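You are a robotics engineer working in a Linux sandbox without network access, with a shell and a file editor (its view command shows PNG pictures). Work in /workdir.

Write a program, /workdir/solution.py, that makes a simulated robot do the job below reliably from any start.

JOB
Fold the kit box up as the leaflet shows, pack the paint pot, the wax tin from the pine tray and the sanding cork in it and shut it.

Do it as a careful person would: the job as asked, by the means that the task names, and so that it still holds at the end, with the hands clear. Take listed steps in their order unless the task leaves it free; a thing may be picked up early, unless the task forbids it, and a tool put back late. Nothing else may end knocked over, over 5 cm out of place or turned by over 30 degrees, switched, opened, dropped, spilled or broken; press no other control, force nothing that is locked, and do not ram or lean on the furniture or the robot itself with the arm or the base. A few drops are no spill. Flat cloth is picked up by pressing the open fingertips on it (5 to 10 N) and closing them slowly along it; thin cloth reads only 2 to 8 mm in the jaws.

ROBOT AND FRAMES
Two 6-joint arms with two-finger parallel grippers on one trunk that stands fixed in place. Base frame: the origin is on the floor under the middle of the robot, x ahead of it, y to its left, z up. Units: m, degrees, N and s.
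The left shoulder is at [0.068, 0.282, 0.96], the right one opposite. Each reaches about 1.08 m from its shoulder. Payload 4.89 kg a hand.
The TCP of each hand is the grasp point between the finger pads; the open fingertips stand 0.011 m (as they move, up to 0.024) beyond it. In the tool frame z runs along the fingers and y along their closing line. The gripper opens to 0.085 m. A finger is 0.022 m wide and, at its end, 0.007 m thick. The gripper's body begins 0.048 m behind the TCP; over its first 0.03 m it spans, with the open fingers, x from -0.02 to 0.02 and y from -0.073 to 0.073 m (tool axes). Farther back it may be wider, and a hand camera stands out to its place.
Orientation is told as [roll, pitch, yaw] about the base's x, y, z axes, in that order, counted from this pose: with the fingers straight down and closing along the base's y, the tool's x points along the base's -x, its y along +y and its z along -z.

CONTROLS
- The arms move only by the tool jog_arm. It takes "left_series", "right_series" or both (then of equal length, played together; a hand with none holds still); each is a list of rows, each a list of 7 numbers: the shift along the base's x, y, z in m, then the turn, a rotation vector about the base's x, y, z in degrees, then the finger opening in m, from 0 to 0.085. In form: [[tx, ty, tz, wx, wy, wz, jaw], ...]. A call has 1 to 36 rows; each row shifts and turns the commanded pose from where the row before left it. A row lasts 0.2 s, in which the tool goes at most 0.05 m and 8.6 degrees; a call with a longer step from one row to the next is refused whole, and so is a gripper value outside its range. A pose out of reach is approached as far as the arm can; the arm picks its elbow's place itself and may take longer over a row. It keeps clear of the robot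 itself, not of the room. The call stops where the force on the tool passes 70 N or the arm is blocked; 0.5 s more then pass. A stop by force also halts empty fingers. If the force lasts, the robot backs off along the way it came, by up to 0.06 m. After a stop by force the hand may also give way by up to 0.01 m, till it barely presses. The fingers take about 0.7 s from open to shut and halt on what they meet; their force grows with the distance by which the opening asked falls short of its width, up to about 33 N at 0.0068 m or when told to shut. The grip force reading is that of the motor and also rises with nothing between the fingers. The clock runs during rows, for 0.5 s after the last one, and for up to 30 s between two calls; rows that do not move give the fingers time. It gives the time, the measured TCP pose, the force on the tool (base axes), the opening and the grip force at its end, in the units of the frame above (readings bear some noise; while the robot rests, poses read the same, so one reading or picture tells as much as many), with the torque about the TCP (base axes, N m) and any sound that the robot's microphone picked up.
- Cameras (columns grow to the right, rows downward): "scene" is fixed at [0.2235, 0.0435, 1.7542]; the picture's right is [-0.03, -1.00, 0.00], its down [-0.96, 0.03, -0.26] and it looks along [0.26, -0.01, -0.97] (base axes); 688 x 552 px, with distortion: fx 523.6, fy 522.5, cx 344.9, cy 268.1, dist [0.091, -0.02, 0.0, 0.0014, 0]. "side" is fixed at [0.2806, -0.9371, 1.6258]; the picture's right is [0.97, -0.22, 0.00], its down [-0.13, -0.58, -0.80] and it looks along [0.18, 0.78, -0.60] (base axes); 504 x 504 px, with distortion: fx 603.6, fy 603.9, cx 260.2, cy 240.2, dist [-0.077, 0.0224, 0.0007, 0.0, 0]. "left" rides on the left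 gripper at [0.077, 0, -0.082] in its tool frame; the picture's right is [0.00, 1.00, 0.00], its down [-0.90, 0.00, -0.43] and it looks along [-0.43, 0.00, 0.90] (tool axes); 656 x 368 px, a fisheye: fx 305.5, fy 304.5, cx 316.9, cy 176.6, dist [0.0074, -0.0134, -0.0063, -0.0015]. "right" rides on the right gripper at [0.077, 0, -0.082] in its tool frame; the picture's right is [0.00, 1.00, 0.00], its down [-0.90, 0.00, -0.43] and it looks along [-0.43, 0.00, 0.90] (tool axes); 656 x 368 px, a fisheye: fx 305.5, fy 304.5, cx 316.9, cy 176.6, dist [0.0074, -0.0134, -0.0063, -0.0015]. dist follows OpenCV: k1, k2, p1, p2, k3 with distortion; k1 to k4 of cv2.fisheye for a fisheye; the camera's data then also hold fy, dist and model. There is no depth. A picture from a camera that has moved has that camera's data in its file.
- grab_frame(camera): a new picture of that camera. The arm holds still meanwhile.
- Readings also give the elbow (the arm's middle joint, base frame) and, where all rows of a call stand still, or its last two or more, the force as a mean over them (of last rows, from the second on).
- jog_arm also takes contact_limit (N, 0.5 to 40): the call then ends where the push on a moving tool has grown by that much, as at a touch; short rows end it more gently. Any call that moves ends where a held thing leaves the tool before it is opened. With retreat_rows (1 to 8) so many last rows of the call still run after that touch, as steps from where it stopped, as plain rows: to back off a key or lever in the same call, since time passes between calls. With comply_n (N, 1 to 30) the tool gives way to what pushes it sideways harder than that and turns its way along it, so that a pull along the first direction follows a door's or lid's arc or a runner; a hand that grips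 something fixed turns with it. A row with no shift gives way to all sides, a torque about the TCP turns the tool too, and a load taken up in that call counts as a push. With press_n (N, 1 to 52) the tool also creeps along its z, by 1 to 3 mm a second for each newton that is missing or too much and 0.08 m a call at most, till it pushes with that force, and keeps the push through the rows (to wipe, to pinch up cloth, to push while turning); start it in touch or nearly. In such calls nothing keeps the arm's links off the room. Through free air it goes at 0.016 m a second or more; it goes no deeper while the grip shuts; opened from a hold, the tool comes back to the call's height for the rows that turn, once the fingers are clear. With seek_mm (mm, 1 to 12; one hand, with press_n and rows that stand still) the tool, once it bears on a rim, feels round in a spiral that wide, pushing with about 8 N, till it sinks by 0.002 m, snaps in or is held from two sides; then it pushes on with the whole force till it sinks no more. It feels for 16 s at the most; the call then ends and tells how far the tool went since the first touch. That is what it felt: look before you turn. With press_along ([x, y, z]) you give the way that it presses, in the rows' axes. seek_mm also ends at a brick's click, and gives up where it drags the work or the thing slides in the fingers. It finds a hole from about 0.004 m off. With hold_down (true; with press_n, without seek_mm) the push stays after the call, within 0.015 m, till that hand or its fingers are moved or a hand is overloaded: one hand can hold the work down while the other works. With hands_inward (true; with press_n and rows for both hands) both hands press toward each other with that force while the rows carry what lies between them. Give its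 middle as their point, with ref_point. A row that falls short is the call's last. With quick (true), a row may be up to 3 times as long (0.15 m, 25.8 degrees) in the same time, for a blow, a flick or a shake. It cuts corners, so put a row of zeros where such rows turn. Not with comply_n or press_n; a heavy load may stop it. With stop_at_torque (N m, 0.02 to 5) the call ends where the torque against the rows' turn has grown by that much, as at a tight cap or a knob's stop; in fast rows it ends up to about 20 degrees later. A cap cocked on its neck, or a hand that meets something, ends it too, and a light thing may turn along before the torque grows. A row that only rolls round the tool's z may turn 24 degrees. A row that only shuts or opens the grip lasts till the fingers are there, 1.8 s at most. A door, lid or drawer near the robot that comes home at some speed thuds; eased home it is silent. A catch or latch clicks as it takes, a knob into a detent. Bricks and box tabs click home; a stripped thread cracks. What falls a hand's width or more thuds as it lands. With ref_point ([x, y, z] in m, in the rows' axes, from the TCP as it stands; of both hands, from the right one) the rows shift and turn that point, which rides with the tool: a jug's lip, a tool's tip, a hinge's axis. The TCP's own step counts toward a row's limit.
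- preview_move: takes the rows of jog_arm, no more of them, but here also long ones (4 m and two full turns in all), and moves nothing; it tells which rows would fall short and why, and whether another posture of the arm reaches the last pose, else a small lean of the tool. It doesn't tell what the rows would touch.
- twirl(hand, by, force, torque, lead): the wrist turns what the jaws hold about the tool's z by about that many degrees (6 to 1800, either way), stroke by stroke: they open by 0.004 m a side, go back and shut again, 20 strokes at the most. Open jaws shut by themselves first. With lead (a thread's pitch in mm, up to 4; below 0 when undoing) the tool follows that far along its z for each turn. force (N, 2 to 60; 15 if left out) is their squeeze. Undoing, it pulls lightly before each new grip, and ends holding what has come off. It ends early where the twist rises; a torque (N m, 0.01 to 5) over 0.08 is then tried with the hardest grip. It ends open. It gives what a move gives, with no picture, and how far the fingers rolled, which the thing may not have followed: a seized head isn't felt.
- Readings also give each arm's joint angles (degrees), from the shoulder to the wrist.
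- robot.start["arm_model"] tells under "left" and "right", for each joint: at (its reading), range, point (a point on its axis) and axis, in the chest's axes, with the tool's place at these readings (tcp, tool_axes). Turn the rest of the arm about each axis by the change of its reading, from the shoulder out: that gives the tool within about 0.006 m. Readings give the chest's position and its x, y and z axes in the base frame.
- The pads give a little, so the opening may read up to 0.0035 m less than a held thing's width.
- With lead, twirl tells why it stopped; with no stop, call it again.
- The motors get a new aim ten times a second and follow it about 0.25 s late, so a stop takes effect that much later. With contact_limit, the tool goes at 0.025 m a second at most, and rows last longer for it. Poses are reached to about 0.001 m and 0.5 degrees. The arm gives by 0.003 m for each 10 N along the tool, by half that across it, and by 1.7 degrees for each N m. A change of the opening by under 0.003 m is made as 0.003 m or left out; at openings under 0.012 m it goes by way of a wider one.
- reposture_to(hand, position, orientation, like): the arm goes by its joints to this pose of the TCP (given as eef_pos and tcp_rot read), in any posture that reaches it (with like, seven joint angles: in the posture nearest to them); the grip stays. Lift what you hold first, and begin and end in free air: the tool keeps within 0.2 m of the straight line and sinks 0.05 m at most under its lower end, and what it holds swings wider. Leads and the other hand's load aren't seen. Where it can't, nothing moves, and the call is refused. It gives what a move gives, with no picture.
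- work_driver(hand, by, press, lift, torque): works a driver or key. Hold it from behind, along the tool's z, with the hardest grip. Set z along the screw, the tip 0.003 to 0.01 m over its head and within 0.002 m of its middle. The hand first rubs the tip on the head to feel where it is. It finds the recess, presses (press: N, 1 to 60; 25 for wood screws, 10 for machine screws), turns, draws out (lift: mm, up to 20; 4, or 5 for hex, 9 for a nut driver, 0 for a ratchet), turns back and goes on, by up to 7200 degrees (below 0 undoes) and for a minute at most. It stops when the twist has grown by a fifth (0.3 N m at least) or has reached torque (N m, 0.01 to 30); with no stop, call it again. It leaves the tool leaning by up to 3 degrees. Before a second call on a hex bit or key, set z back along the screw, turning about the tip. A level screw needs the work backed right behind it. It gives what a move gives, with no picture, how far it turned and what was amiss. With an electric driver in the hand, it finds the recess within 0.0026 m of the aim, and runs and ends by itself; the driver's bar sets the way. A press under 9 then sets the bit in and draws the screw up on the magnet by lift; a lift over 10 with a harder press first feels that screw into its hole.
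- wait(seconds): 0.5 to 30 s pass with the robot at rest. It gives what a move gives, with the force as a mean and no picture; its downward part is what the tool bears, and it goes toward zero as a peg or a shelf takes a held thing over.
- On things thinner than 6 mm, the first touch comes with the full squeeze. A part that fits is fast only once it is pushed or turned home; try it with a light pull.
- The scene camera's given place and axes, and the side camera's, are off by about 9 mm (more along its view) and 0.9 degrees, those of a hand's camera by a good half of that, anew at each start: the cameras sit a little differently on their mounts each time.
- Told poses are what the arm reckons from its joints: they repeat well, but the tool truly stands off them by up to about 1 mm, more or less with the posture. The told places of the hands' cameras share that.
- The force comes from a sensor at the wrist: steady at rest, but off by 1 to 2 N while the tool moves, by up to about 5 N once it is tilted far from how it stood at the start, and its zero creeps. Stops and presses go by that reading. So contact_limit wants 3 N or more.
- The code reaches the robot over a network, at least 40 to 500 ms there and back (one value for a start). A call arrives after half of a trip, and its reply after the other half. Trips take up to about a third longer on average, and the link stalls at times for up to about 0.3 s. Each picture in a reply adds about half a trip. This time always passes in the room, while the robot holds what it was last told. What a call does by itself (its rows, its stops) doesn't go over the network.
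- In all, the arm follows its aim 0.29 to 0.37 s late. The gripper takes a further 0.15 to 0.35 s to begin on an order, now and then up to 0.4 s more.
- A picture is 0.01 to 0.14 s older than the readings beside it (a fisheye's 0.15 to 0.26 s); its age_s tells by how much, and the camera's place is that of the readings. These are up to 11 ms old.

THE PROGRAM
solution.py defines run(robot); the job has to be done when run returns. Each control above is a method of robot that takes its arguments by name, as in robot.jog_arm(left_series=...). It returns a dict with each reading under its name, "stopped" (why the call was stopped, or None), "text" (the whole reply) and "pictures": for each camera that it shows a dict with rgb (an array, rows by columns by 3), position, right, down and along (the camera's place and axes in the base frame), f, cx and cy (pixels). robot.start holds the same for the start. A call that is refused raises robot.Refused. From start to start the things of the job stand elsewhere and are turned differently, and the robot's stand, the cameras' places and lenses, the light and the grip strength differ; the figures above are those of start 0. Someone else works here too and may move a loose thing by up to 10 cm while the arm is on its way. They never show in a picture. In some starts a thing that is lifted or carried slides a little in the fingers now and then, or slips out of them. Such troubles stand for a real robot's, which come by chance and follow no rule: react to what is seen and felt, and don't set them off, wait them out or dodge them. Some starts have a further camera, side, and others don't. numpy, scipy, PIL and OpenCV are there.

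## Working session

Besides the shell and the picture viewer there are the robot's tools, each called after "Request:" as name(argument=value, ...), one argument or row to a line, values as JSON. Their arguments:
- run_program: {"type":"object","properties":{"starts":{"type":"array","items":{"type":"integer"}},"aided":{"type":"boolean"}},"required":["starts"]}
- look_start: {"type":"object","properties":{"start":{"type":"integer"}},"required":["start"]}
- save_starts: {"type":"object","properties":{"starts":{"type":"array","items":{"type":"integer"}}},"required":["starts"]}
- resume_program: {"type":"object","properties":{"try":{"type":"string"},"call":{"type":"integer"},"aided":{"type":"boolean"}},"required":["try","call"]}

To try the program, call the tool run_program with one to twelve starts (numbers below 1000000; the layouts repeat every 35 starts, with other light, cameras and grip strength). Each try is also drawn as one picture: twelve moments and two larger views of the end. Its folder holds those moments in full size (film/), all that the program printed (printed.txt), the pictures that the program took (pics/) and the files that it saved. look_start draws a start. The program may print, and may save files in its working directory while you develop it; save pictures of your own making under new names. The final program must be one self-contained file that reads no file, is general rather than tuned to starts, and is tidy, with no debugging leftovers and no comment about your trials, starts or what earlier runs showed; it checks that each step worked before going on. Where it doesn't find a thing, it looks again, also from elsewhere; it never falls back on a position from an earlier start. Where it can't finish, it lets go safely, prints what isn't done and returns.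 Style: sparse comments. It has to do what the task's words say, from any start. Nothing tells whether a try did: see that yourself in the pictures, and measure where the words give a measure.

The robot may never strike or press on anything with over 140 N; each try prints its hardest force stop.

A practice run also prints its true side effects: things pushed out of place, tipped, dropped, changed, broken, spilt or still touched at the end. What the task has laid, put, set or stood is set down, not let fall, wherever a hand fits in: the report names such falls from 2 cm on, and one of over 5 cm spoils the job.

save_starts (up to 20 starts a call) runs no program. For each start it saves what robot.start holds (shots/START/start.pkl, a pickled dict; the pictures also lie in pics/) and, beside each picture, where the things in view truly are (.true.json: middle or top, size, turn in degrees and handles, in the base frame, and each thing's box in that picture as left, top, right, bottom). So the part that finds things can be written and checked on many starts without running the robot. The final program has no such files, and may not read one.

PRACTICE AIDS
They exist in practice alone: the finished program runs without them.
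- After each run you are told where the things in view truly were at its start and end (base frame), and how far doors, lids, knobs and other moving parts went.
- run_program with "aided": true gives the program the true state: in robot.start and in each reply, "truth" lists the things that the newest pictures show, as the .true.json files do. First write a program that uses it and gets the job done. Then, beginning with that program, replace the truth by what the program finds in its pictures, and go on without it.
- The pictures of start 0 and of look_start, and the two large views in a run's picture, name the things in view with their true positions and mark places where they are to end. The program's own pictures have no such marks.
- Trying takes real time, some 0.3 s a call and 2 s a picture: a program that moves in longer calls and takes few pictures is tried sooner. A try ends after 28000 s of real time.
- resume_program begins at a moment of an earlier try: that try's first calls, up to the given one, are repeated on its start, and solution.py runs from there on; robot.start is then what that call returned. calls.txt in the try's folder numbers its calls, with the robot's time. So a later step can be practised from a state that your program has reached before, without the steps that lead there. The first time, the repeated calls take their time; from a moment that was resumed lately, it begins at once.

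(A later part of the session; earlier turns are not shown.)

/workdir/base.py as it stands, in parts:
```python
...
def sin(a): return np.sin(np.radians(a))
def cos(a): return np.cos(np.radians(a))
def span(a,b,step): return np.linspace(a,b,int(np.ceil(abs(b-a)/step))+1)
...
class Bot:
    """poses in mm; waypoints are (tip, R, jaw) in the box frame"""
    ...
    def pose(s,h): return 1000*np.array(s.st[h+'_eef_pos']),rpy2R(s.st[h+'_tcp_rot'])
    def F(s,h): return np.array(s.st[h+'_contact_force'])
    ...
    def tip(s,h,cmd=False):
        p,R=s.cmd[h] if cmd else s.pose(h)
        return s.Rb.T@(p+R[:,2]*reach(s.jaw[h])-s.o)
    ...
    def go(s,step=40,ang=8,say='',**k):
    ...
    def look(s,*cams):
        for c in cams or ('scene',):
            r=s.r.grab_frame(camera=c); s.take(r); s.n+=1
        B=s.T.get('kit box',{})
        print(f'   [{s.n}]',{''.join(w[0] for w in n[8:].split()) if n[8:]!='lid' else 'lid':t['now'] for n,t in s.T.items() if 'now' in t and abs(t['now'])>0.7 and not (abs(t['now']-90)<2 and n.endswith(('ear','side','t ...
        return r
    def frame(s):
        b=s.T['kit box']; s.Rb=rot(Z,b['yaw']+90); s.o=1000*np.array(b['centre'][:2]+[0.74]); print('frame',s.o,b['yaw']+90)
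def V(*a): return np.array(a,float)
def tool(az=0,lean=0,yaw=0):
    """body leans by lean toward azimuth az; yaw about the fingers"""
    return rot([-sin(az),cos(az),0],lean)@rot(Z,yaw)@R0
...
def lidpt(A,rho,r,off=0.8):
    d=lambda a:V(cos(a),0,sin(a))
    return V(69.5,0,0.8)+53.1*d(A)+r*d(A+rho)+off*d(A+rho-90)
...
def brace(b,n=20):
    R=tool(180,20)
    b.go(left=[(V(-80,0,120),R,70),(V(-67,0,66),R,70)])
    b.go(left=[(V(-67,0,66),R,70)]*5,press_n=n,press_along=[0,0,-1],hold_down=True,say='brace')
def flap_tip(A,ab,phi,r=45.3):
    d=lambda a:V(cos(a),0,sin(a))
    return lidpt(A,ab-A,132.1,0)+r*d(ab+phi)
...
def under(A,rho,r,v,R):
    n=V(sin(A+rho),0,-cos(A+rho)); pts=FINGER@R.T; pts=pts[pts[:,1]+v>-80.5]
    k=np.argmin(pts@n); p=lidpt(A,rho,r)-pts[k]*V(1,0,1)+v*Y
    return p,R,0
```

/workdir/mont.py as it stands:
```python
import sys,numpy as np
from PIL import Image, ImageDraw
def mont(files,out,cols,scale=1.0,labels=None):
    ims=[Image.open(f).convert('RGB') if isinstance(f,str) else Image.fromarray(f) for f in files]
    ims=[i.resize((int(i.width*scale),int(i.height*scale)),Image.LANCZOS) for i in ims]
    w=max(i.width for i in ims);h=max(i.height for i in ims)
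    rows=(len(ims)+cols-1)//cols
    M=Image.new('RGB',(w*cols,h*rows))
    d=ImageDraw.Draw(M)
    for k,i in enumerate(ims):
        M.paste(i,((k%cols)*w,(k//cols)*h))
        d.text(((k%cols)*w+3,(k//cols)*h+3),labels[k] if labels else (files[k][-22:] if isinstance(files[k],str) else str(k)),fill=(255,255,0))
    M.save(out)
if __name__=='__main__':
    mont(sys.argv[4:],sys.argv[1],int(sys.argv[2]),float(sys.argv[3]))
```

Request:
resume_program(
  try="023_start29",
  call=207,
  aided=true,
)

```text
start 29: the program ran to its end; ended at 489 s after 50 calls; force stops 0; side effects: none; picture: runs/026_start29/film.png
truly, at the start (base frame, m): kit box middle [0.446, 0.186, 0.741], turned -90.0 degrees; paint pot middle [0.308, -0.203, 0.756], turned -24.0 degrees; kit box inside top [0.447, 0.186, 0.742], turned -90.0 degrees; wax tin middle [0.339, -0.134, 0.754], turned -24.0 degrees; sanding cork middle [0.371, -0.063, 0.754], turned -24.0 degrees; kit box left lid wing middle [0.638, 0.286, 0.741], turned to 0.0 degrees (shut 90.0, open 0.0); kit box lid middle [0.635, 0.186, 0.741], turned to 0.0 degrees (shut 90.0, open 0.0); kit box left back ear middle [0.542, 0.296, 0.741], turned to 0.0 degrees (shut 90.0, open 0.0); kit box back wall middle [0.542, 0.186, 0.741], turned to -0.0 degrees (shut 90.0, open 0.0); kit box lid flap middle [0.723, 0.186, 0.741], turned to 0.0 degrees (shut 90.0, open 0.0); kit box right lid wing middle [0.638, 0.085, 0.741], turned to 0.0 degrees (shut 90.0, open 0.0); kit box right back ear middle [0.541, 0.076, 0.741], turned to 0.0 degrees (shut 90.0, open 0.0); kit box left side middle [0.446, 0.296, 0.741], turned to -0.0 degrees (shut 90.0, open 0.0); pine tray middle [0.34, -0.132, 0.746],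 turned -24.0 degrees; yellow t-shirt middle [0.889, 0.306, 0.775], its own corners (two of the hem, then the upper outer ends) [[0.913, 0.246, 0.741], [0.866, 0.297, 0.741], [0.9, 0.412, 0.741], [0.928, 0.33, 0.741]], the middle of its top edge [0.91, 0.322, 0.817], 17% lying open; kit box right side middle [0.446, 0.076, 0.741], turned to -0.0 degrees (shut 90.0, open 0.0)
truly, at the end (base frame, m): kit box middle [0.382, 0.19, 0.741], turned -91.0 degrees; paint pot middle [0.356, 0.223, 0.754], turned -91.0 degrees; kit box inside top [0.383, 0.19, 0.742], turned -91.0 degrees; wax tin middle [0.419, 0.218, 0.752], turned -91.0 degrees; sanding cork middle [0.381, 0.157, 0.752], turned -1.0 degrees; kit box wall top middle [0.314, 0.191, 0.794], turned to 88.5 degrees (shut 90.0, open 0.0); kit box right side middle [0.381, 0.106, 0.768], turned to 89.3 degrees (shut 90.0, open 0.0); kit box right back ear middle [0.448, 0.134, 0.768], turned to 89.8 degrees (shut 90.0, open 0.0); kit box front wall middle [0.312, 0.191, 0.768], turned to 89.5 degrees (shut 90.0, open 0.0); kit box back wall middle [0.473, 0.189, 0.756], turned to 34.9 degrees (shut 90.0, open 0.0); kit box left back ear middle [0.45, 0.245, 0.768], turned to 89.6 degrees (shut 90.0, open 0.0); kit box left side middle [0.383, 0.274, 0.768], turned to 89.3 degrees (shut 90.0, open 0.0); kit box right lid wing middle [0.54, 0.107, 0.827], turned to 87.8 degrees (shut 90.0, open 0.0); kit box lid middle [0.55, 0.188, 0.808], turned to -1.2 degrees (shut 90.0, open 0.0); kit box left lid wing middle [0.543, 0.269, 0.827], turned to 87.1 degrees (shut 90.0, open 0.0); kit box lid flap middle [0.608, 0.187, 0.867], turned to 48.8 degrees (shut 90.0, open 0.0)
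truly, parts that move: kit box left lid wing turns from 90 (shut) to 0 (open) degrees: 0 at the start, 0 to 87.1 on the way, 87.1 at the end; kit box lid turns from 90 (shut) to 0 (open) degrees: 0 at the start, -2.4 to 0 on the way, -1.2 at the end; kit box left back ear turns from 90 (shut) to 0 (open) degrees: 0 at the start, 0 to 89.6 on the way, 89.6 at the end; kit box back wall turns from 90 (shut) to 0 (open) degrees: -0 at the start, -0 to 86 on the way, 34.9 at the end; kit box lid flap turns from 90 (shut) to 0 (open) degrees: 0 at the start, 0 to 48.8 on the way, 48.8 at the end; kit box right lid wing turns from 90 (shut) to 0 (open) degrees: 0 at the start, 0 to 89.7 on the way, 87.8 at the end; kit box right back ear turns from 90 (shut) to 0 (open) degrees: 0 at the start, 0 to 89.8 on the way, 89.8 at the end; kit box left side turns from 90 (shut) to 0 (open) degrees: -0 at the start, -0 to 89.3 on the way, 89.3 at the end
 -81.7 112.8] err [-0.3 -0.4  0.6] F [0.5 0.2 0.4] jaw 1.9  
   [14] {'lf': 48.8, 'rlw': 89.5, 'lid': -1.6, 'llw': 87.1, 'bw': 52.8} [0. 0. 1.] -91.0 0
   [16] {'lf': 48.8, 'rlw': 87.8, 'lid': -1.2, 'llw': 87.1, 'bw': 35.2} [0. 0. 1.] -91.0 0
   [21] {'lf': 48.8, 'rlw': 87.8, 'lid': -1.2, 'llw': 87.1, 'bw': 35.2} [0. 0. 1.] -91.0 0
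frame [382. 190. 740.] -1.0
paint pot [0.046, 0.046, 0.025] [ -67.1 -394.2   16. ] -24.0
   [23] {'lf': 48.8, 'rlw': 87.8, 'lid': -1.2, 'llw': 87.1, 'bw': 35.2} [0. 0. 1.] -91.0 0
[25] 444.8 grip r tip [ -67.7 -394.9   13.4] err [-0.6 -0.5 -0.6] F [-0.1 -0.  -0.1] jaw 45.6  
[26] 449.9 over r tip [-27.3  32.4  17.9] err [-0.3  0.4 -0.1] F [-0.5 -0.1 -0.2] jaw 45.6  
[27] 451.9 down r tip [-27.2  32.4  10.9] err [-0.2  0.4  4.9] F [ 0.1 -0.4  0.5] jaw 45.6 stopped in row 6 (right hand): the force on the tool changed by as muc 
[28] 453.1 open r tip [-27.2  32.6  10.9] err [-0.   0.2 -0. ] F [-0.2  0.1  0.2] jaw 52.0  
   [30] {'lf': 48.8, 'rlw': 87.8, 'lid': -1.2, 'llw': 87.1, 'bw': 35.0} [0. 0. 1.] -91.0 0
wax tin [0.052, 0.052, 0.02] [ -37.3 -324.7   14. ] -24.0
   [32] {'lf': 48.8, 'rlw': 87.8, 'lid': -1.2, 'llw': 87.1, 'bw': 35.0} [0. 0. 1.] -91.0 0
[34] 462.0 grip r tip [ -36.9 -325.4   14. ] err [ 0.3 -0.6 -0. ] F [-0.2 -0.2  0.2] jaw 52.0  
[35] 466.6 over r tip [34.5 28.1 17.8] err [-0.4 -0.8 -0.2] F [-0.2 -0.1 -0.1] jaw 52.0  
[36] 468.5 down r tip [34.6 28.4 11.6] err [-0.3 -0.5  5.6] F [-0.   0.2  1.3] jaw 52.0 stopped in row 6 (right hand): the force on the tool changed by as muc 
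[37] 470.4 open r tip [34.8 28.4 11.9] err [0.1 0.  0.3] F [-0.2  0.1  0.1] jaw 58.3  
   [39] {'lf': 48.8, 'rlw': 87.8, 'lid': -1.2, 'llw': 87.1, 'bw': 34.9} [0. 0. 1.] -91.0 0
sanding cork [0.07, 0.045, 0.02] [  -6.6 -253.2   14. ] -24.0
   [41] {'lf': 48.8, 'rlw': 87.8, 'lid': -1.2, 'llw': 87.1, 'bw': 34.9} [0. 0. 1.] -91.0 0
[43] 478.4 grip r tip [  -6.  -253.1   14.2] err [0.5 0.  0.2] F [-0.2 -0.1 -0.3] jaw 44.9  
[44] 482.2 over r tip [ -0.3 -32.8  17.7] err [-0.3 -0.7 -0.3] F [-0.4  0.1 -0.5] jaw 44.9  
[45] 484.1 down r tip [  0.1 -32.5  12. ] err [ 0.1 -0.5  6. ] F [-0.2  0.6  0.6] jaw 44.9 stopped in row 6 (right hand): the force on the tool changed by as muc 
[46] 485.9 open r tip [ -0.  -32.6  12.1] err [-0.  -0.2  0. ] F [-0.8  0.2  0.1] jaw 50.8  
   [48] {'lf': 48.8, 'rlw': 87.8, 'lid': -1.2, 'llw': 87.1, 'bw': 34.9} [0. 0. 1.] -91.0 0
   [50] {'lf': 48.8, 'rlw': 87.8, 'lid': -1.2, 'llw': 87.1, 'bw': 34.9} [0. 0. 1.] -91.0 0
```

```bash
cd /workdir && cut -c1-200 runs/026_start29/printed.txt | head -22; tail -1 runs/026_start29/calls.txt
```

```text
frame [382. 190. 740.] 0.0
[6] 411.8 grip r tip [188.5 -80.7  28.2] err [-0.2  0.5  0.5] F [-2.   1.9 -0.6] jaw 1.9  
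   [7] {'lf': 48.8, 'rlw': 89.7, 'llw': 87.1} [0. 0. 1.] -90.0 0
[8] 415.3 up r tip [137.1 -81.1 103.1] err [-0.3  0.2  0.1] F [ 0.8  1.7 -2.4] jaw 1.9  
   [9] {'lf': 48.8, 'rlw': 89.7, 'lid': -1.1, 'llw': 87.1, 'bw': 44.0} [0. 0. 1.] -91.0 0
[10] 418.7 up r tip [ 52.1 -81.  122.8] err [0.1 0.3 0.3] F [ 2.9  2.9 -0.3] jaw 1.9  
   [11] {'lf': 48.8, 'rlw': 89.2, 'lid': -2.3, 'llw': 87.1, 'bw': 86.0} [0. 0. 1.] -91.0 0
[12] 424.8 dwell r tip [ 52.  -81.2 122.9] err [0.1 0.1 0.4] F [2.5 2.1 0.7] jaw 1.9  
[13] 427.4 down r tip [120.6 -81.7 112.8] err [-0.3 -0.4  0.6] F [0.5 0.2 0.4] jaw 1.9  
   [14] {'lf': 48.8, 'rlw': 89.5, 'lid': -1.6, 'llw': 87.1, 'bw': 52.8} [0. 0. 1.] -91.0 0
   [16] {'lf': 48.8, 'rlw': 87.8, 'lid': -1.2, 'llw': 87.1, 'bw': 35.2} [0. 0. 1.] -91.0 0
   [21] {'lf': 48.8, 'rlw': 87.8, 'lid': -1.2, 'llw': 87.1, 'bw': 35.2} [0. 0. 1.] -91.0 0
frame [382. 190. 740.] -1.0
paint pot [0.046, 0.046, 0.025] [ -67.1 -394.2   16. ] -24.0
   [23] {'lf': 48.8, 'rlw': 87.8, 'lid': -1.2, 'llw': 87.1, 'bw': 35.2} [0. 0. 1.] -91.0 0
[25] 444.8 grip r tip [ -67.7 -394.9   13.4] err [-0.6 -0.5 -0.6] F [-0.1 -0.  -0.1] jaw 45.6  
[26] 449.9 over r tip [-27.3  32.4  17.9] err [-0.3  0.4 -0.1] F [-0.5 -0.1 -0.2] jaw 45.6  
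[27] 451.9 down r tip [-27.2  32.4  10.9] err [-0.2  0.4  4.9] F [ 0.1 -0.4  0.5] jaw 45.6 stopped in row 6 (right hand): the force on the tool changed by as muc 
[28] 453.1 open r tip [-27.2  32.6  10.9] err [-0.   0.2 -0. ] F [-0.2  0.1  0.2] jaw 52.0  
   [30] {'lf': 48.8, 'rlw': 87.8, 'lid': -1.2, 'llw': 87.1, 'bw': 35.0} [0. 0. 1.] -91.0 0
wax tin [0.052, 0.052, 0.02] [ -37.3 -324.7   14. ] -24.0
   [32] {'lf': 48.8, 'rlw': 87.8, 'lid': -1.2, 'llw': 87.1, 'bw': 35.0} [0. 0. 1.] -91.0 0
257 488.5 s grab_frame
```

```bash
cd /workdir
cat > e.py <<'EOF'
def run(robot):
    b=Bot(robot); b.frame(); h='right'
    def push(ab):
        I=lambda *y:np.interp(ab,[26,45,70,100,112,130,150],y)
        A=I(26,40,58,82,88,89,89)
        return under(A,ab-A,I(48,45,42,42,48,58,66),I(-74,-70,-68,-66,-45,0,0),tool(I(-90,-90,-90,-90,-50,0,0),I(36,36,36,38,38,35,22),90))
    p,R,j=push(26); print(p)
    b.go(left=[(V(-60,120,150),tool(180,10),70)],right=[(V(60,-150,150),tool(-90,15,45),0),(p+V(0,-45,80),R,0),(p+V(0,-30,0),R,0)])
    brace(b)
    b.go(right=[(p,R,0)],step=8,say='in'); b.look(h)
    for a,c in((26,70),(70,100),(100,130)):
        b.go(right=[push(x) for x in span(a,c,5)[1:]],say='up'); b.look(h)
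    RL=tool(180,20)
    b.go(left=[(V(-74,0,70),RL,70),(V(-120,0,110),RL,70),(V(-120,0,120),tool(),0)]); b.look('left')
    b.go(right=[push(x) for x in span(130,150,5)[1:]],say='150'); b.look('left')
    def astride(ab,lam,j):
        e=V(-cos(lam),0,sin(lam))
        return lidpt(89,ab-89,62,0.8+7*max(0,sin(180-ab-lam)))-e*j/2,tool(0,lam,90),j
    def wrench(ab,j=70):
        rear=V(71.3,0,40); n=V(sin(ab),0,-cos(ab))
        lam=180-ab+np.degrees(np.arcsin((lidpt(89,ab-89,62)-rear)@n/j))
        return rear+V(-cos(lam),0,sin(lam))*j/2,tool(0,lam,90),j
    b.go(right=[astride(150,22,j) for j in span(0,85,8)]+[astride(150,22,85)]*2+[astride(150,l,85) for l in (30,36,40)]+[wrench(150)]*3,step=6,say='wrench'); b.look('left','side')
    def guide(ab,phi,lean=0): return flap_tip(89,ab,phi)+V(-11.5,0,-13),tool(180,lean),0
    p0=guide(150,50)[0]
    way=[(p0+V(-13,0,15),tool(),0)]+[guide(np.interp(f,[50,103],[150,152]),f,np.interp(f,[70,103],[0,6])) for f in span(50,103,6)]
    print(way[-1][0])
    b.go(left=way[:1]); b.look('left')
    for a,c in((1,3),(3,6),(6,20)):
        b.go(left=way[a:c],step=5,say='tuck'); b.look('left')
    t=way[-1][0]; t[2]=max(t[2],59)
    for ab,du,lean in((157,-1,9),(162,-3,12),(168,-4,14)):
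        b.go(left=[(t+V(du,0,1),tool(180,lean),0)]*2,right=[wrench(ab-2.5),wrench(ab)],step=4,say='lower'); b.look('left')
    b.go(left=[(t+V(-35,0,10),tool(180,14),0)],step=8); b.look('left')
    b.go(right=[wrench(ab) for ab in span(168,181,2)],step=4,say='home'); b.look('left')
    robot.wait(seconds=10)
    p,R,j=wrench(181)
    b.go(right=[(p+V(3,0,12),R,78),(p+V(10,0,60),R,78)],step=4); b.look('left')
    b.go(right=[(V(0,-200,170),tool(yaw=90),0)],left=[(V(-100,0,150),tool(),70),(V(50,200,200),tool(),70)])
    b.look('side','scene'); robot.wait(seconds=20); b.look('side')
EOF
cat base.py e.py > solution.py
```

```text
(no output)
```

Request:
resume_program(
  try="026_start29",
  call=257,
  aided=true,
)

```text
start 29: the program ran to its end; ended at 577 s after 46 calls; force stops 0; side effects: none; picture: runs/027_start29/film.png
truly, at the start (base frame, m): kit box middle [0.446, 0.186, 0.741], turned -90.0 degrees; paint pot middle [0.308, -0.203, 0.756], turned -24.0 degrees; kit box inside top [0.447, 0.186, 0.742], turned -90.0 degrees; wax tin middle [0.339, -0.134, 0.754], turned -24.0 degrees; sanding cork middle [0.371, -0.063, 0.754], turned -24.0 degrees; kit box left lid wing middle [0.638, 0.286, 0.741], turned to 0.0 degrees (shut 90.0, open 0.0); kit box lid middle [0.635, 0.186, 0.741], turned to 0.0 degrees (shut 90.0, open 0.0); kit box left back ear middle [0.542, 0.296, 0.741], turned to 0.0 degrees (shut 90.0, open 0.0); kit box back wall middle [0.542, 0.186, 0.741], turned to -0.0 degrees (shut 90.0, open 0.0); kit box lid flap middle [0.723, 0.186, 0.741], turned to 0.0 degrees (shut 90.0, open 0.0); kit box right lid wing middle [0.638, 0.085, 0.741], turned to 0.0 degrees (shut 90.0, open 0.0); kit box right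 back ear middle [0.541, 0.076, 0.741], turned to 0.0 degrees (shut 90.0, open 0.0); kit box left side middle [0.446, 0.296, 0.741], turned to -0.0 degrees (shut 90.0, open 0.0); pine tray middle [0.34, -0.132, 0.746], turned -24.0 degrees; yellow t-shirt middle [0.889, 0.306, 0.775], its own corners (two of the hem, then the upper outer ends) [[0.913, 0.246, 0.741], [0.866, 0.297, 0.741], [0.9, 0.412, 0.741], [0.928, 0.33, 0.741]], the middle of its top edge [0.91, 0.322, 0.817], 17% lying open; kit box right side middle [0.446, 0.076, 0.741], turned to -0.0 degrees (shut 90.0, open 0.0)
truly, at the end (base frame, m): kit box middle [0.302, 0.213, 0.741], turned -101.0 degrees; paint pot middle [0.271, 0.256, 0.754], turned -100.0 degrees; kit box inside top [0.303, 0.213, 0.742], turned -101.0 degrees; wax tin middle [0.319, 0.245, 0.752], turned -100.0 degrees; sanding cork middle [0.289, 0.181, 0.752], turned -15.0 degrees; kit box right lid wing middle [0.425, 0.107, 0.84], turned to 87.8 degrees (shut 90.0, open 0.0); kit box left lid wing middle [0.456, 0.266, 0.84], turned to 87.0 degrees (shut 90.0, open 0.0); kit box lid flap middle [0.496, 0.175, 0.896], turned to 39.7 degrees (shut 90.0, open 0.0); pine tray middle [0.34, -0.132, 0.746], turned -24.0 degrees; kit box right back ear middle [0.357, 0.146, 0.768], turned to 89.8 degrees (shut 90.0, open 0.0); kit box lid middle [0.453, 0.184, 0.824], turned to 11.3 degrees (shut 90.0, open 0.0); kit box right side middle [0.286, 0.131, 0.768], turned to 89.2 degrees (shut 90.0, open 0.0); kit box left back ear middle [0.379, 0.255, 0.768], turned to 89.6 degrees (shut 90.0, open 0.0); kit box left side middle [0.318, 0.296, 0.768], turned to 89.2 degrees (shut 90.0, open 0.0); kit box back wall middle [0.391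, 0.196, 0.757], turned to 38.1 degrees (shut 90.0, open 0.0); kit box wall top middle [0.236, 0.226, 0.794], turned to 88.4 degrees (shut 90.0, open 0.0)
truly, parts that move: kit box left lid wing turns from 90 (shut) to 0 (open) degrees: 0 at the start, 0 to 87.1 on the way, 87 at the end; kit box lid turns from 90 (shut) to 0 (open) degrees: 0 at the start, -2.4 to 31.8 on the way, 11.3 at the end; kit box left back ear turns from 90 (shut) to 0 (open) degrees: 0 at the start, 0 to 96.8 on the way, 89.6 at the end; kit box back wall turns from 90 (shut) to 0 (open) degrees: -0 at the start, -0 to 90.7 on the way, 38.1 at the end; kit box lid flap turns from 90 (shut) to 0 (open) degrees: 0 at the start, 0 to 48.8 on the way, 39.7 at the end; kit box right lid wing turns from 90 (shut) to 0 (open) degrees: 0 at the start, 0 to 89.7 on the way, 87.8 at the end; kit box right back ear turns from 90 (shut) to 0 (open) degrees: 0 at the start, 0 to 99.2 on the way, 89.8 at the end; kit box left side turns from 90 (shut) to 0 (open) degrees: -0 at the start, -0 to 89.3 on the way, 89.2 at the end
ip [20.4  0.5 85.2] err [0.4 0.5 0.2] F [-0.5  0.4 -0.2] jaw 0.0  
   [17] {'bw': 88.6, 'rlw': 87.8, 'lid': 19.9, 'llw': 87.0, 'lf': 45.7} [-44.3  16.2   1. ] -95.0 0
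[18] 518.3 wrench r tip [45.3 -0.3 62.7] err [ 0.7 -0.2  0.2] F [-1.5  0.7 -0.3] jaw 70.3  
   [20] {'bw': 78.9, 'rlw': 87.8, 'lid': 17.5, 'llw': 87.0, 'lf': 45.7} [-62.3  17.9   1. ] -99.0 0
[-69.4   0.   59.2]
   [22] {'bw': 78.9, 'rlw': 87.8, 'lid': 17.5, 'llw': 87.0, 'lf': 45.7} [-62.3  17.9   1. ] -99.0 0
[23] 522.2 tuck l tip [-96.6  -0.1  86.6] err [-0.2 -0.2  0.1] F [-0.4  0.1  0. ] jaw 0.0  
   [24] {'bw': 78.9, 'rlw': 87.8, 'lid': 17.5, 'llw': 87.0, 'lf': 45.7} [-62.3  17.9   1. ] -99.0 0
[25] 524.6 tuck l tip [-89.    0.5  73.7] err [-0.2  0.5  0.3] F [-0.8 -0.   0. ] jaw 0.0  
   [26] {'bw': 79.0, 'rlw': 87.8, 'lid': 17.0, 'llw': 87.0, 'lf': 45.7} [-62.3  18.9   1. ] -99.0 0
[27] 526.7 tuck l tip [-70.   -0.1  59.2] err [-0.6 -0.2  0.1] F [-0.7  0.5  0.2] jaw 0.0  
   [28] {'bw': 79.5, 'rlw': 87.8, 'lid': 15.9, 'llw': 87.0, 'lf': 45.7} [-62.3  18.9   1. ] -99.0 0
[29] 528.3 lower l tip [-71.3  -0.5  60.5] err [-0.8 -0.5  0.4] F [0.1 0.3 0. ] jaw 0.0  
[29] 528.3 lower r tip [43.  -0.6 59.4] err [ 0.7 -0.5 -0.1] F [-0.8  0.8  0.2] jaw 70.3  
   [30] {'bw': 83.3, 'rlw': 87.8, 'lid': 14.5, 'llw': 87.0, 'lf': 45.7} [-63.3  17.9   1. ] -99.0 0
[31] 530.0 lower l tip [-72.8   0.2  59.7] err [-0.4  0.1 -0.4] F [ 0.2  0.2 -0.3] jaw 0.0  
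[31] 530.0 lower r tip [41.4 -0.2 57.1] err [ 0.7 -0.1 -0. ] F [-0.8  0.5 -0.3] jaw 70.3  
   [32] {'bw': 85.0, 'rlw': 87.8, 'lid': 14.1, 'llw': 87.0, 'lf': 45.7} [-65.3  18.9   1. ] -99.0 0
[33] 531.5 lower l tip [-73.4   0.5  59.9] err [-0.1  0.5 -0.2] F [-0.1  0.4 -0.3] jaw 0.0  
[33] 531.5 lower r tip [40.3 -0.3 54.2] err [ 1.  -0.4  0.1] F [-0.8  0.8  0.1] jaw 70.3  
   [34] {'bw': 76.9, 'rlw': 87.8, 'lid': 15.4, 'llw': 87.0, 'lf': 45.7} [-80.4  21.6   1. ] -101.0 0
   [36] {'bw': 76.8, 'rlw': 87.8, 'lid': 15.5, 'llw': 87.0, 'lf': 45.7} [-80.4  21.6   1. ] -101.0 0
[37] 536.4 home r tip [37.7 -0.7 46.8] err [ 0.8 -0.7 -0. ] F [-0.4 -0.   0.1] jaw 70.3  
   [38] {'bw': 85.2, 'rlw': 87.8, 'lid': 17.7, 'llw': 87.0, 'lf': 39.7} [-80.4  21.6   1. ] -101.0 0
   [40] {'bw': 78.4, 'rlw': 87.8, 'lid': 17.8, 'llw': 87.0, 'lf': 39.7} [-80.4  21.6   1. ] -101.0 0
   [43] {'bw': 38.1, 'rlw': 87.8, 'lid': 11.3, 'llw': 87.0, 'lf': 39.7} [-80.4  21.6   1. ] -101.0 0
   [44] {'bw': 38.1, 'rlw': 87.8, 'lid': 11.3, 'llw': 87.0, 'lf': 39.7} [-80.4  21.6   1. ] -101.0 0
```

```bash
cd /workdir && cut -c1-200 runs/027_start29/printed.txt; tail -1 runs/027_start29/calls.txt
```

```text
frame [382. 190. 740.] -1.0
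[173.2 -74.   16.9]
[3] 496.4 brace l tip [-66.8  -0.3  55.2] err [  0.1  -0.4 -10.9] F [-0.4  0.7 18.9] jaw 71.6  
[4] 498.1 in r tip [172.5 -74.   17.2] err [-0.9 -0.   0.3] F [-0.9 -0.6 -0.2] jaw 0.0  
   [5] {'bw': 34.9, 'rlw': 87.8, 'lid': -1.2, 'llw': 87.1, 'lf': 48.8} [0. 0. 1.] -91.0 0
[6] 501.0 up r tip [124.8 -68.3  49.8] err [-0.6 -0.3  0.4] F [-0.7 -1.1  0.2] jaw 0.0  
   [7] {'bw': 61.5, 'rlw': 87.8, 'llw': 87.1, 'lf': 48.7} [0. 0. 1.] -91.0 0
[8] 503.4 up r tip [ 82.1 -66.1  98. ] err [-0.9 -0.1  1.1] F [-0.1 -0.6  0.1] jaw 0.0  
   [9] {'bw': 88.6, 'rlw': 87.8, 'lid': 4.5, 'llw': 87.1, 'lf': 48.6} [0. 0. 1.] -91.0 0
[10] 506.1 up r tip [ 52.4 -27.3  99.7] err [ 11.5 -34.5   4.5] F [-0.3 -1.   0. ] jaw 0.0 stopped in row 8 (left hand): the held thing left the tool; the comman 
[11] 507.8 up r tip [39.8  0.1 94.9] err [0.3 0.1 0.1] F [ 0.3 -0.4  1. ] jaw 0.0  
   [12] {'rbe': 96.7, 'bw': 90.6, 'lbe': 96.8, 'rlw': 87.8, 'lid': 31.8, 'llw': 87.0, 'lf': 47.3} [-7.2 10.9  1. ] -89.0 0
[13] 509.3  l tip [-102.3    0.1   87.7] err [  9.6   0.2 -33.7] F [-0.1  0.1 -0.2] jaw 70.3 stopped in row 3 (left hand): the held thing left the tool; the comman 
   [15] {'rbe': 92.5, 'bw': 90.5, 'lbe': 92.4, 'rlw': 87.8, 'lid': 27.3, 'llw': 87.0, 'lf': 45.7} [-11.2  11.8   1. ] -89.0 0
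[16] 512.7 150 r tip [20.4  0.5 85.2] err [0.4 0.5 0.2] F [-0.5  0.4 -0.2] jaw 0.0  
   [17] {'bw': 88.6, 'rlw': 87.8, 'lid': 19.9, 'llw': 87.0, 'lf': 45.7} [-44.3  16.2   1. ] -95.0 0
[18] 518.3 wrench r tip [45.3 -0.3 62.7] err [ 0.7 -0.2  0.2] F [-1.5  0.7 -0.3] jaw 70.3  
   [20] {'bw': 78.9, 'rlw': 87.8, 'lid': 17.5, 'llw': 87.0, 'lf': 45.7} [-62.3  17.9   1. ] -99.0 0
[-69.4   0.   59.2]
   [22] {'bw': 78.9, 'rlw': 87.8, 'lid': 17.5, 'llw': 87.0, 'lf': 45.7} [-62.3  17.9   1. ] -99.0 0
[23] 522.2 tuck l tip [-96.6  -0.1  86.6] err [-0.2 -0.2  0.1] F [-0.4  0.1  0. ] jaw 0.0  
   [24] {'bw': 78.9, 'rlw': 87.8, 'lid': 17.5, 'llw': 87.0, 'lf': 45.7} [-62.3  17.9   1. ] -99.0 0
[25] 524.6 tuck l tip [-89.    0.5  73.7] err [-0.2  0.5  0.3] F [-0.8 -0.   0. ] jaw 0.0  
   [26] {'bw': 79.0, 'rlw': 87.8, 'lid': 17.0, 'llw': 87.0, 'lf': 45.7} [-62.3  18.9   1. ] -99.0 0
[27] 526.7 tuck l tip [-70.   -0.1  59.2] err [-0.6 -0.2  0.1] F [-0.7  0.5  0.2] jaw 0.0  
   [28] {'bw': 79.5, 'rlw': 87.8, 'lid': 15.9, 'llw': 87.0, 'lf': 45.7} [-62.3  18.9   1. ] -99.0 0
[29] 528.3 lower l tip [-71.3  -0.5  60.5] err [-0.8 -0.5  0.4] F [0.1 0.3 0. ] jaw 0.0  
[29] 528.3 lower r tip [43.  -0.6 59.4] err [ 0.7 -0.5 -0.1] F [-0.8  0.8  0.2] jaw 70.3  
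   [30] {'bw': 83.3, 'rlw': 87.8, 'lid': 14.5, 'llw': 87.0, 'lf': 45.7} [-63.3  17.9   1. ] -99.0 0
[31] 530.0 lower l tip [-72.8   0.2  59.7] err [-0.4  0.1 -0.4] F [ 0.2  0.2 -0.3] jaw 0.0  
[31] 530.0 lower r tip [41.4 -0.2 57.1] err [ 0.7 -0.1 -0. ] F [-0.8  0.5 -0.3] jaw 70.3  
   [32] {'bw': 85.0, 'rlw': 87.8, 'lid': 14.1, 'llw': 87.0, 'lf': 45.7} [-65.3  18.9   1. ] -99.0 0
[33] 531.5 lower l tip [-73.4   0.5  59.9] err [-0.1  0.5 -0.2] F [-0.1  0.4 -0.3] jaw 0.0  
[33] 531.5 lower r tip [40.3 -0.3 54.2] err [ 1.  -0.4  0.1] F [-0.8  0.8  0.1] jaw 70.3  
   [34] {'bw': 76.9, 'rlw': 87.8, 'lid': 15.4, 'llw': 87.0, 'lf': 45.7} [-80.4  21.6   1. ] -101.0 0
   [36] {'bw': 76.8, 'rlw': 87.8, 'lid': 15.5, 'llw': 87.0, 'lf': 45.7} [-80.4  21.6   1. ] -101.0 0
[37] 536.4 home r tip [37.7 -0.7 46.8] err [ 0.8 -0.7 -0. ] F [-0.4 -0.   0.1] jaw 70.3  
   [38] {'bw': 85.2, 'rlw': 87.8, 'lid': 17.7, 'llw': 87.0, 'lf': 39.7} [-80.4  21.6   1. ] -101.0 0
   [40] {'bw': 78.4, 'rlw': 87.8, 'lid': 17.8, 'llw': 87.0, 'lf': 39.7} [-80.4  21.6   1. ] -101.0 0
   [43] {'bw': 38.1, 'rlw': 87.8, 'lid': 11.3, 'llw': 87.0, 'lf': 39.7} [-80.4  21.6   1. ] -101.0 0
   [44] {'bw': 38.1, 'rlw': 87.8, 'lid': 11.3, 'llw': 87.0, 'lf': 39.7} [-80.4  21.6   1. ] -101.0 0
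303 577.0 s grab_frame
```

```bash
cd /workdir && ls runs/027_start29/pics runs/027_start29/film | head -70 | tr '\n' ' '; sed -n 258,275p runs/027_start29/calls.txt;  python3 mont.py m0.png 3 0.7 $(ls runs/027_start29/pics/*.png | head -9)
```

```text
runs/027_start29/film: 00_399s.png 01_425s.png 02_425s.png 03_450s.png 04_475s.png 05_475s.png 06_501s.png 07_501s.png 08_528s.png 09_556s.png 10_556s.png 11_577s.png  runs/027_start29/pics: 304_side.json 304_side.png 309_right.json 309_right.png 312_right.json 312_right.png 314_right.json 314_right.png 317_right.json 317_right.png 320_left.json 320_left.png 322_left.json 322_left.png 324_left.json 324_left.png 325_side.json 325_side.png 327_left.json 327_left.png 329_left.json 329_left.png 331_left.json 331_left.png 333_left.json 333_left.png 336_left.json 336_left.png 338_left.json 338_left.png 340_left.json 340_left.png 342_left.json 342_left.png 344_left.json 344_left.png 347_left.json 347_left.png 349_side.json 349_side.png 350_scene.json 350_scene.png 352_side.json 352_side.png 258 492.6 s jog_arm
259 494.6 s jog_arm
260 496.4 s jog_arm
261 498.1 s jog_arm
262 498.3 s grab_frame
263 501.0 s jog_arm
264 501.2 s grab_frame
265 503.4 s jog_arm
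266 503.6 s grab_frame
267 506.1 s jog_arm
268 507.8 s jog_arm
269 507.9 s grab_frame
270 509.3 s jog_arm
271 510.8 s jog_arm
272 511.0 s grab_frame
273 512.7 s jog_arm
274 512.9 s grab_frame
275 518.3 s jog_arm
```

View /workdir/m0.png

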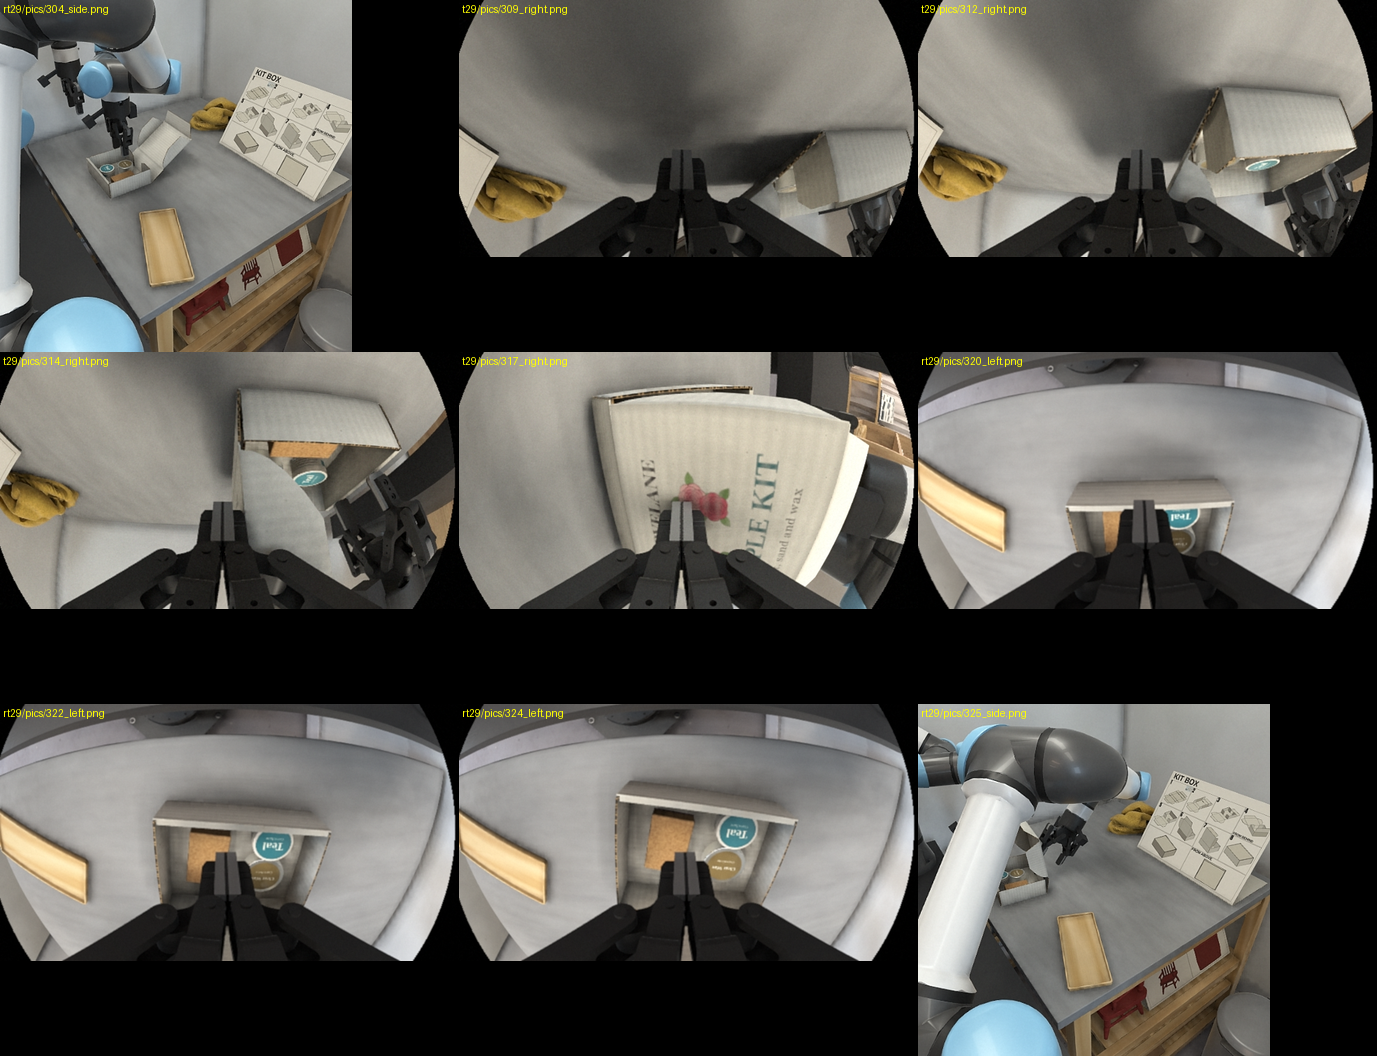

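```bash
cd /workdir && cat > e.py <<'EOF'
def run(robot):
    b=Bot(robot); b.frame(); h='right'
    def push(ab):
        I=lambda *y:np.interp(ab,[26,45,70,100,112,130,150],y)
        A=I(26,40,58,82,88,89,89)
        return under(A,ab-A,I(48,45,42,42,48,58,66),I(-74,-70,-68,-66,-45,0,0),tool(I(-90,-90,-90,-90,-50,0,0),I(36,36,36,38,38,35,22),90))
    p,R,j=push(26)
    b.go(left=[(V(-60,120,150),tool(180,10),70)],right=[(V(60,-150,150),tool(-90,15,45),0),(p+V(0,-45,80),R,0),(p+V(0,-30,0),R,0)])
    brace(b)
    b.go(right=[(p,R,0)]+[push(x) for x in span(26,100,5)[1:]])
    for x in span(100,124,2):
        b.go(right=[push(x)]); b.look(h)
        print(x,'L',b.tip('left'),b.F('left'),np.array(b.st['left_ft_torque'])*1000,b.st['left_opening'],'R',b.F(h))
    for az,lean,u,v in ((130,35,-60,68),(90,35,-67,66),(180,30,-67,0),(180,40,-67,0)):
      for dx in (0,60,120):
        p=b.o+b.Rb@V(u+dx,v,60); R=tool(az,lean,az-180); p=p-R[:,2]*24; p0,R1=b.pose('left')
        w=Rot.from_matrix(R@R1.T).as_rotvec(degrees=True)
        r=robot.preview_move(left_series=[[*((p-p0)/1000),*w,0.0]]); print(az,lean,dx,r['text'][:200])
EOF
cat base.py e.py > solution.py
```

```text
(no output)
```

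Request:
resume_program(
  try="026_start29",
  call=257,
  aided=true,
)

```text
start 29: the program ran to its end; ended at 521 s after 42 calls; force stops 0; side effects: kit box front is still touched; kit box roll is still touched; kit box lid is still touched; picture: runs/028_start29/film.png
truly, at the start (base frame, m): kit box middle [0.446, 0.186, 0.741], turned -90.0 degrees; paint pot middle [0.308, -0.203, 0.756], turned -24.0 degrees; kit box inside top [0.447, 0.186, 0.742], turned -90.0 degrees; wax tin middle [0.339, -0.134, 0.754], turned -24.0 degrees; sanding cork middle [0.371, -0.063, 0.754], turned -24.0 degrees; kit box left lid wing middle [0.638, 0.286, 0.741], turned to 0.0 degrees (shut 90.0, open 0.0); kit box lid middle [0.635, 0.186, 0.741], turned to 0.0 degrees (shut 90.0, open 0.0); kit box left back ear middle [0.542, 0.296, 0.741], turned to 0.0 degrees (shut 90.0, open 0.0); kit box back wall middle [0.542, 0.186, 0.741], turned to -0.0 degrees (shut 90.0, open 0.0); kit box lid flap middle [0.723, 0.186, 0.741], turned to 0.0 degrees (shut 90.0, open 0.0); kit box right lid wing middle [0.638, 0.085, 0.741], turned to 0.0 degrees (shut 90.0, open 0.0); kit box right back ear middle [0.541, 0.076, 0.741], turned to 0.0 degrees (shut 90.0, open 0.0); kit box left side middle [0.446, 0.296, 0.741], turned to -0.0 degrees (shut 90.0, open 0.0); pine tray middle [0.34, -0.132, 0.746], turned -24.0 degrees; yellow t-shirt middle [0.889, 0.306, 0.775], its own corners (two of the hem, then the upper outer ends) [[0.913, 0.246, 0.741], [0.866, 0.297, 0.741], [0.9, 0.412, 0.741], [0.928, 0.33, 0.741]], the middle of its top edge [0.91, 0.322, 0.817], 17% lying open; kit box right side middle [0.446, 0.076, 0.741], turned to -0.0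 degrees (shut 90.0, open 0.0)
truly, at the end (base frame, m): kit box middle [0.377, 0.198, 0.741], turned -90.0 degrees; paint pot middle [0.35, 0.23, 0.754], turned -90.0 degrees; kit box inside top [0.378, 0.198, 0.742], turned -90.0 degrees; wax tin middle [0.399, 0.228, 0.752], turned -88.0 degrees; sanding cork middle [0.375, 0.164, 0.752], turned -2.0 degrees; kit box wall top middle [0.31, 0.198, 0.794], turned to 88.5 degrees (shut 90.0, open 0.0); kit box lid middle [0.417, 0.199, 0.853], turned to 26.0 degrees (shut 90.0, open 0.0); kit box inner wall middle [0.313, 0.198, 0.768], turned to 90.7 degrees (shut 90.0, open 0.0); kit box front wall middle [0.308, 0.198, 0.768], turned to 90.5 degrees (shut 90.0, open 0.0); kit box right lid wing middle [0.398, 0.118, 0.847], turned to 87.8 degrees (shut 90.0, open 0.0); kit box left front ear middle [0.31, 0.252, 0.768], turned to 90.5 degrees (shut 90.0, open 0.0); kit box right back ear middle [0.443, 0.143, 0.768], turned to 94.2 degrees (shut 90.0, open 0.0); kit box back wall middle [0.447, 0.199, 0.768], turned to 90.5 degrees (shut 90.0, open 0.0); kit box lid flap middle [0.366, 0.198, 0.918], turned to 48.4 degrees (shut 90.0, open 0.0); kit box right side middle [0.378, 0.115, 0.768], turned to 89.3 degrees (shut 90.0, open 0.0); kit box left lid wing middle [0.396, 0.28, 0.847], turned to 87.0 degrees (shut 90.0, open 0.0)
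truly, parts that move: kit box left lid wing turns from 90 (shut) to 0 (open) degrees: 0 at the start, 0 to 87.1 on the way, 87 at the end; kit box lid turns from 90 (shut) to 0 (open) degrees: 0 at the start, -5.2 to 26 on the way, 26 at the end; kit box left back ear turns from 90 (shut) to 0 (open) degrees: 0 at the start, 0 to 89.6 on the way, 89.6 at the end; kit box back wall turns from 90 (shut) to 0 (open) degrees: -0 at the start, -0 to 91 on the way, 90.5 at the end; kit box lid flap turns from 90 (shut) to 0 (open) degrees: 0 at the start, 0 to 48.8 on the way, 48.4 at the end; kit box right lid wing turns from 90 (shut) to 0 (open) degrees: 0 at the start, 0 to 102.9 on the way, 87.8 at the end; kit box right back ear turns from 90 (shut) to 0 (open) degrees: 0 at the start, 0 to 111.9 on the way, 94.2 at the end; kit box left side turns from 90 (shut) to 0 (open) degrees: -0 at the start, -0 to 89.3 on the way, 89.2 at the end
'llw': 87.1, 'lf': 48.4} [-5.2  8.9  1. ] -90.0 0
118.0 L [-67.8   1.4  54.8] [-6.2  4.9 19.8] [460. -10.  90.] 0.0727 R [-0.6 -0.5  0.4]
   [26] {'rbe': 95.9, 'bw': 90.6, 'rlw': 87.8, 'lid': 21.8, 'llw': 87.1, 'lf': 48.4} [-5.1  7.9  1. ] -90.0 0
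120.0 L [-67.7   1.4  54.8] [-6.2  4.6 20. ] [470.  10.  50.] 0.0727 R [-0.2 -0.6  0.1]
   [28] {'rbe': 95.8, 'bw': 90.6, 'rlw': 87.8, 'lid': 23.8, 'llw': 87.1, 'lf': 48.4} [-5.1  7.9  1. ] -90.0 0
122.0 L [-67.7   1.4  54.8] [-6.2  4.8 19.7] [470. -20.  90.] 0.0727 R [-0.4 -0.1  0.8]
   [30] {'rbe': 95.5, 'bw': 90.6, 'rlw': 87.8, 'lid': 26.0, 'llw': 87.0, 'lf': 48.4} [-5.1  7.9  1. ] -90.0 0
124.0 L [-67.7   1.4  54.8] [-5.7  4.5 19.8] [460. -10.  70.] 0.0727 R [-0.4 -0.6  0.3]
130 35 0 left hand would fall short: row 1 (row 1: the arm would meet the robot's body; short by 0.075 m and 50.0 degrees; no clear posture reaches the last pose from here; it does with the tool turned by [-8.
130 35 60 left hand would fall short: row 1 (row 1: the arm would meet the robot's body; short by 0.097 m and 49.0 degrees; another posture of the arm reaches the last pose)
130 35 120 left hand would fall short: row 1 (row 1: the arm would meet the robot's body; short by 0.137 m and 48.0 degrees; another posture of the arm reaches the last pose)
90 35 0 left hand would fall short: row 1 (row 1: the arm would meet the robot's body; short by 0.077 m and 88.0 degrees; another posture of the arm reaches the last pose)
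90 35 60 left hand would fall short: row 1 (row 1: the arm would meet the robot's body; short by 0.1 m and 87.0 degrees; another posture of the arm reaches the last pose)
90 35 120 left hand would fall short: row 1 (row 1: the arm would meet the robot's body; short by 0.143 m and 86.0 degrees; another posture of the arm reaches the last pose)
180 30 0 left hand would fall short: row 1 (row 1: the arm would meet the robot's body; short by 0.01 m and 8.0 degrees; no clear posture reaches the last pose from here; it does with the tool turned by [-13.0
180 30 60 every row is in reach
180 30 120 every row is in reach
180 40 0 left hand would fall short: row 1 (row 1: the arm would meet the robot's body; short by 0.011 m and 18.0 degrees; no clear posture reaches the last pose from here; it does with the tool turned by [-8.
180 40 60 left hand would fall short: row 1 (row 1: the arm would meet the robot's body; short by 0.032 m and 13.0 degrees; another posture of the arm reaches the last pose)
180 40 120 every row is in reach
```

```bash
cd /workdir && cut -c1-200 runs/028_start29/printed.txt | head -32
```

```text
frame [382. 190. 740.] -1.0
[3] 496.4 brace l tip [-66.8  -0.3  55.2] err [  0.1  -0.4 -10.9] F [-0.4  0.7 18.9] jaw 71.6  
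   [6] {'bw': 88.1, 'rlw': 87.8, 'lid': 4.6, 'llw': 87.1, 'lf': 48.6} [0. 0. 1.] -91.0 0
100.0 L [-66.6  -0.1  55.1] [-0.4  1.1 18.7] [   0. -120.  -30.] 0.0716 R [-0.6 -0.4  0.2]
   [8] {'bw': 89.6, 'rlw': 87.8, 'lid': 4.6, 'llw': 87.1, 'lf': 48.6} [0. 0. 1.] -91.0 0
102.0 L [-66.6  -0.1  55.1] [-0.3  1.3 18.4] [ -50. -120.  -50.] 0.0716 R [-0.4 -0.4  0. ]
   [10] {'bw': 90.5, 'rlw': 92.9, 'lid': 3.1, 'llw': 87.1, 'lf': 48.6} [-0.  1.  1.] -90.0 0
104.0 L [-66.4  -0.1  55. ] [-1.2  2.1 21. ] [ 110. -110.   70.] 0.072 R [ 1.2 -5.4  0.3]
   [12] {'rbe': 96.2, 'bw': 90.7, 'rlw': 100.8, 'llw': 87.1, 'lf': 48.6} [-0.  2.  2.] -90.0 1
106.0 L [-67.2   0.3  54.8] [-4.1  2.8 19.6] [140. -30. 130.] 0.072 R [ 7.4 -9.3  1.5]
   [14] {'rbe': 99.1, 'bw': 90.7, 'rlw': 102.6, 'lid': -3.4, 'llw': 87.1, 'lf': 48.6} [-2.1  4.   3. ] -90.0 2
108.0 L [-69.2   1.7  54.6] [-8.4  6.3 21.4] [250.  70. 240.] 0.0732 R [ 13.3 -13.9   2.2]
   [16] {'rbe': 111.9, 'bw': 91.0, 'rlw': 102.9, 'lid': -5.2, 'llw': 87.1, 'lf': 48.6} [-5.1  5.9  4. ] -91.0 2
110.0 L [-70.2   1.5  56.5] [-11.3   6.8  21.5] [220. 170.  20.] 0.074 R [ 17.5 -14.3   3.9]
   [18] {'rbe': 97.2, 'bw': 90.6, 'rlw': 87.8, 'lid': 13.1, 'llw': 87.1, 'lf': 48.4} [-5.2  8.9  1. ] -90.0 0
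112.0 L [-67.8   1.6  54.8] [-6.1  5.4 20.2] [470.   0.  90.] 0.0727 R [-0.6 -0.3  0.1]
   [20] {'rbe': 96.5, 'bw': 90.6, 'rlw': 87.8, 'lid': 14.3, 'llw': 87.1, 'lf': 48.4} [-5.2  8.9  1. ] -90.0 0
114.0 L [-67.8   1.5  54.9] [-6.2  5.  19.5] [440.   0. 100.] 0.0727 R [-0.7 -0.6  0.4]
   [22] {'rbe': 95.9, 'bw': 90.6, 'rlw': 87.8, 'lid': 16.9, 'llw': 87.1, 'lf': 48.4} [-5.2  8.9  1. ] -90.0 0
116.0 L [-67.8   1.5  54.8] [-6.2  5.3 19.6] [470.   0. 120.] 0.0727 R [-0.1 -0.3 -0.6]
   [24] {'rbe': 95.9, 'bw': 90.6, 'rlw': 87.8, 'lid': 19.5, 'llw': 87.1, 'lf': 48.4} [-5.2  8.9  1. ] -90.0 0
118.0 L [-67.8   1.4  54.8] [-6.2  4.9 19.8] [460. -10.  90.] 0.0727 R [-0.6 -0.5  0.4]
   [26] {'rbe': 95.9, 'bw': 90.6, 'rlw': 87.8, 'lid': 21.8, 'llw': 87.1, 'lf': 48.4} [-5.1  7.9  1. ] -90.0 0
120.0 L [-67.7   1.4  54.8] [-6.2  4.6 20. ] [470.  10.  50.] 0.0727 R [-0.2 -0.6  0.1]
   [28] {'rbe': 95.8, 'bw': 90.6, 'rlw': 87.8, 'lid': 23.8, 'llw': 87.1, 'lf': 48.4} [-5.1  7.9  1. ] -90.0 0
122.0 L [-67.7   1.4  54.8] [-6.2  4.8 19.7] [470. -20.  90.] 0.0727 R [-0.4 -0.1  0.8]
   [30] {'rbe': 95.5, 'bw': 90.6, 'rlw': 87.8, 'lid': 26.0, 'llw': 87.0, 'lf': 48.4} [-5.1  7.9  1. ] -90.0 0
124.0 L [-67.7   1.4  54.8] [-5.7  4.5 19.8] [460. -10.  70.] 0.0727 R [-0.4 -0.6  0.3]
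130 35 0 left hand would fall short: row 1 (row 1: the arm would meet the robot's body; short by 0.075 m and 50.0 degrees; no clear posture reaches the last pose from here; it does with the tool turne
130 35 60 left hand would fall short: row 1 (row 1: the arm would meet the robot's body; short by 0.097 m and 49.0 degrees; another posture of the arm reaches the last pose)
130 35 120 left hand would fall short: row 1 (row 1: the arm would meet the robot's body; short by 0.137 m and 48.0 degrees; another posture of the arm reaches the last pose)
90 35 0 left hand would fall short: row 1 (row 1: the arm would meet the robot's body; short by 0.077 m and 88.0 degrees; another posture of the arm reaches the last pose)
```

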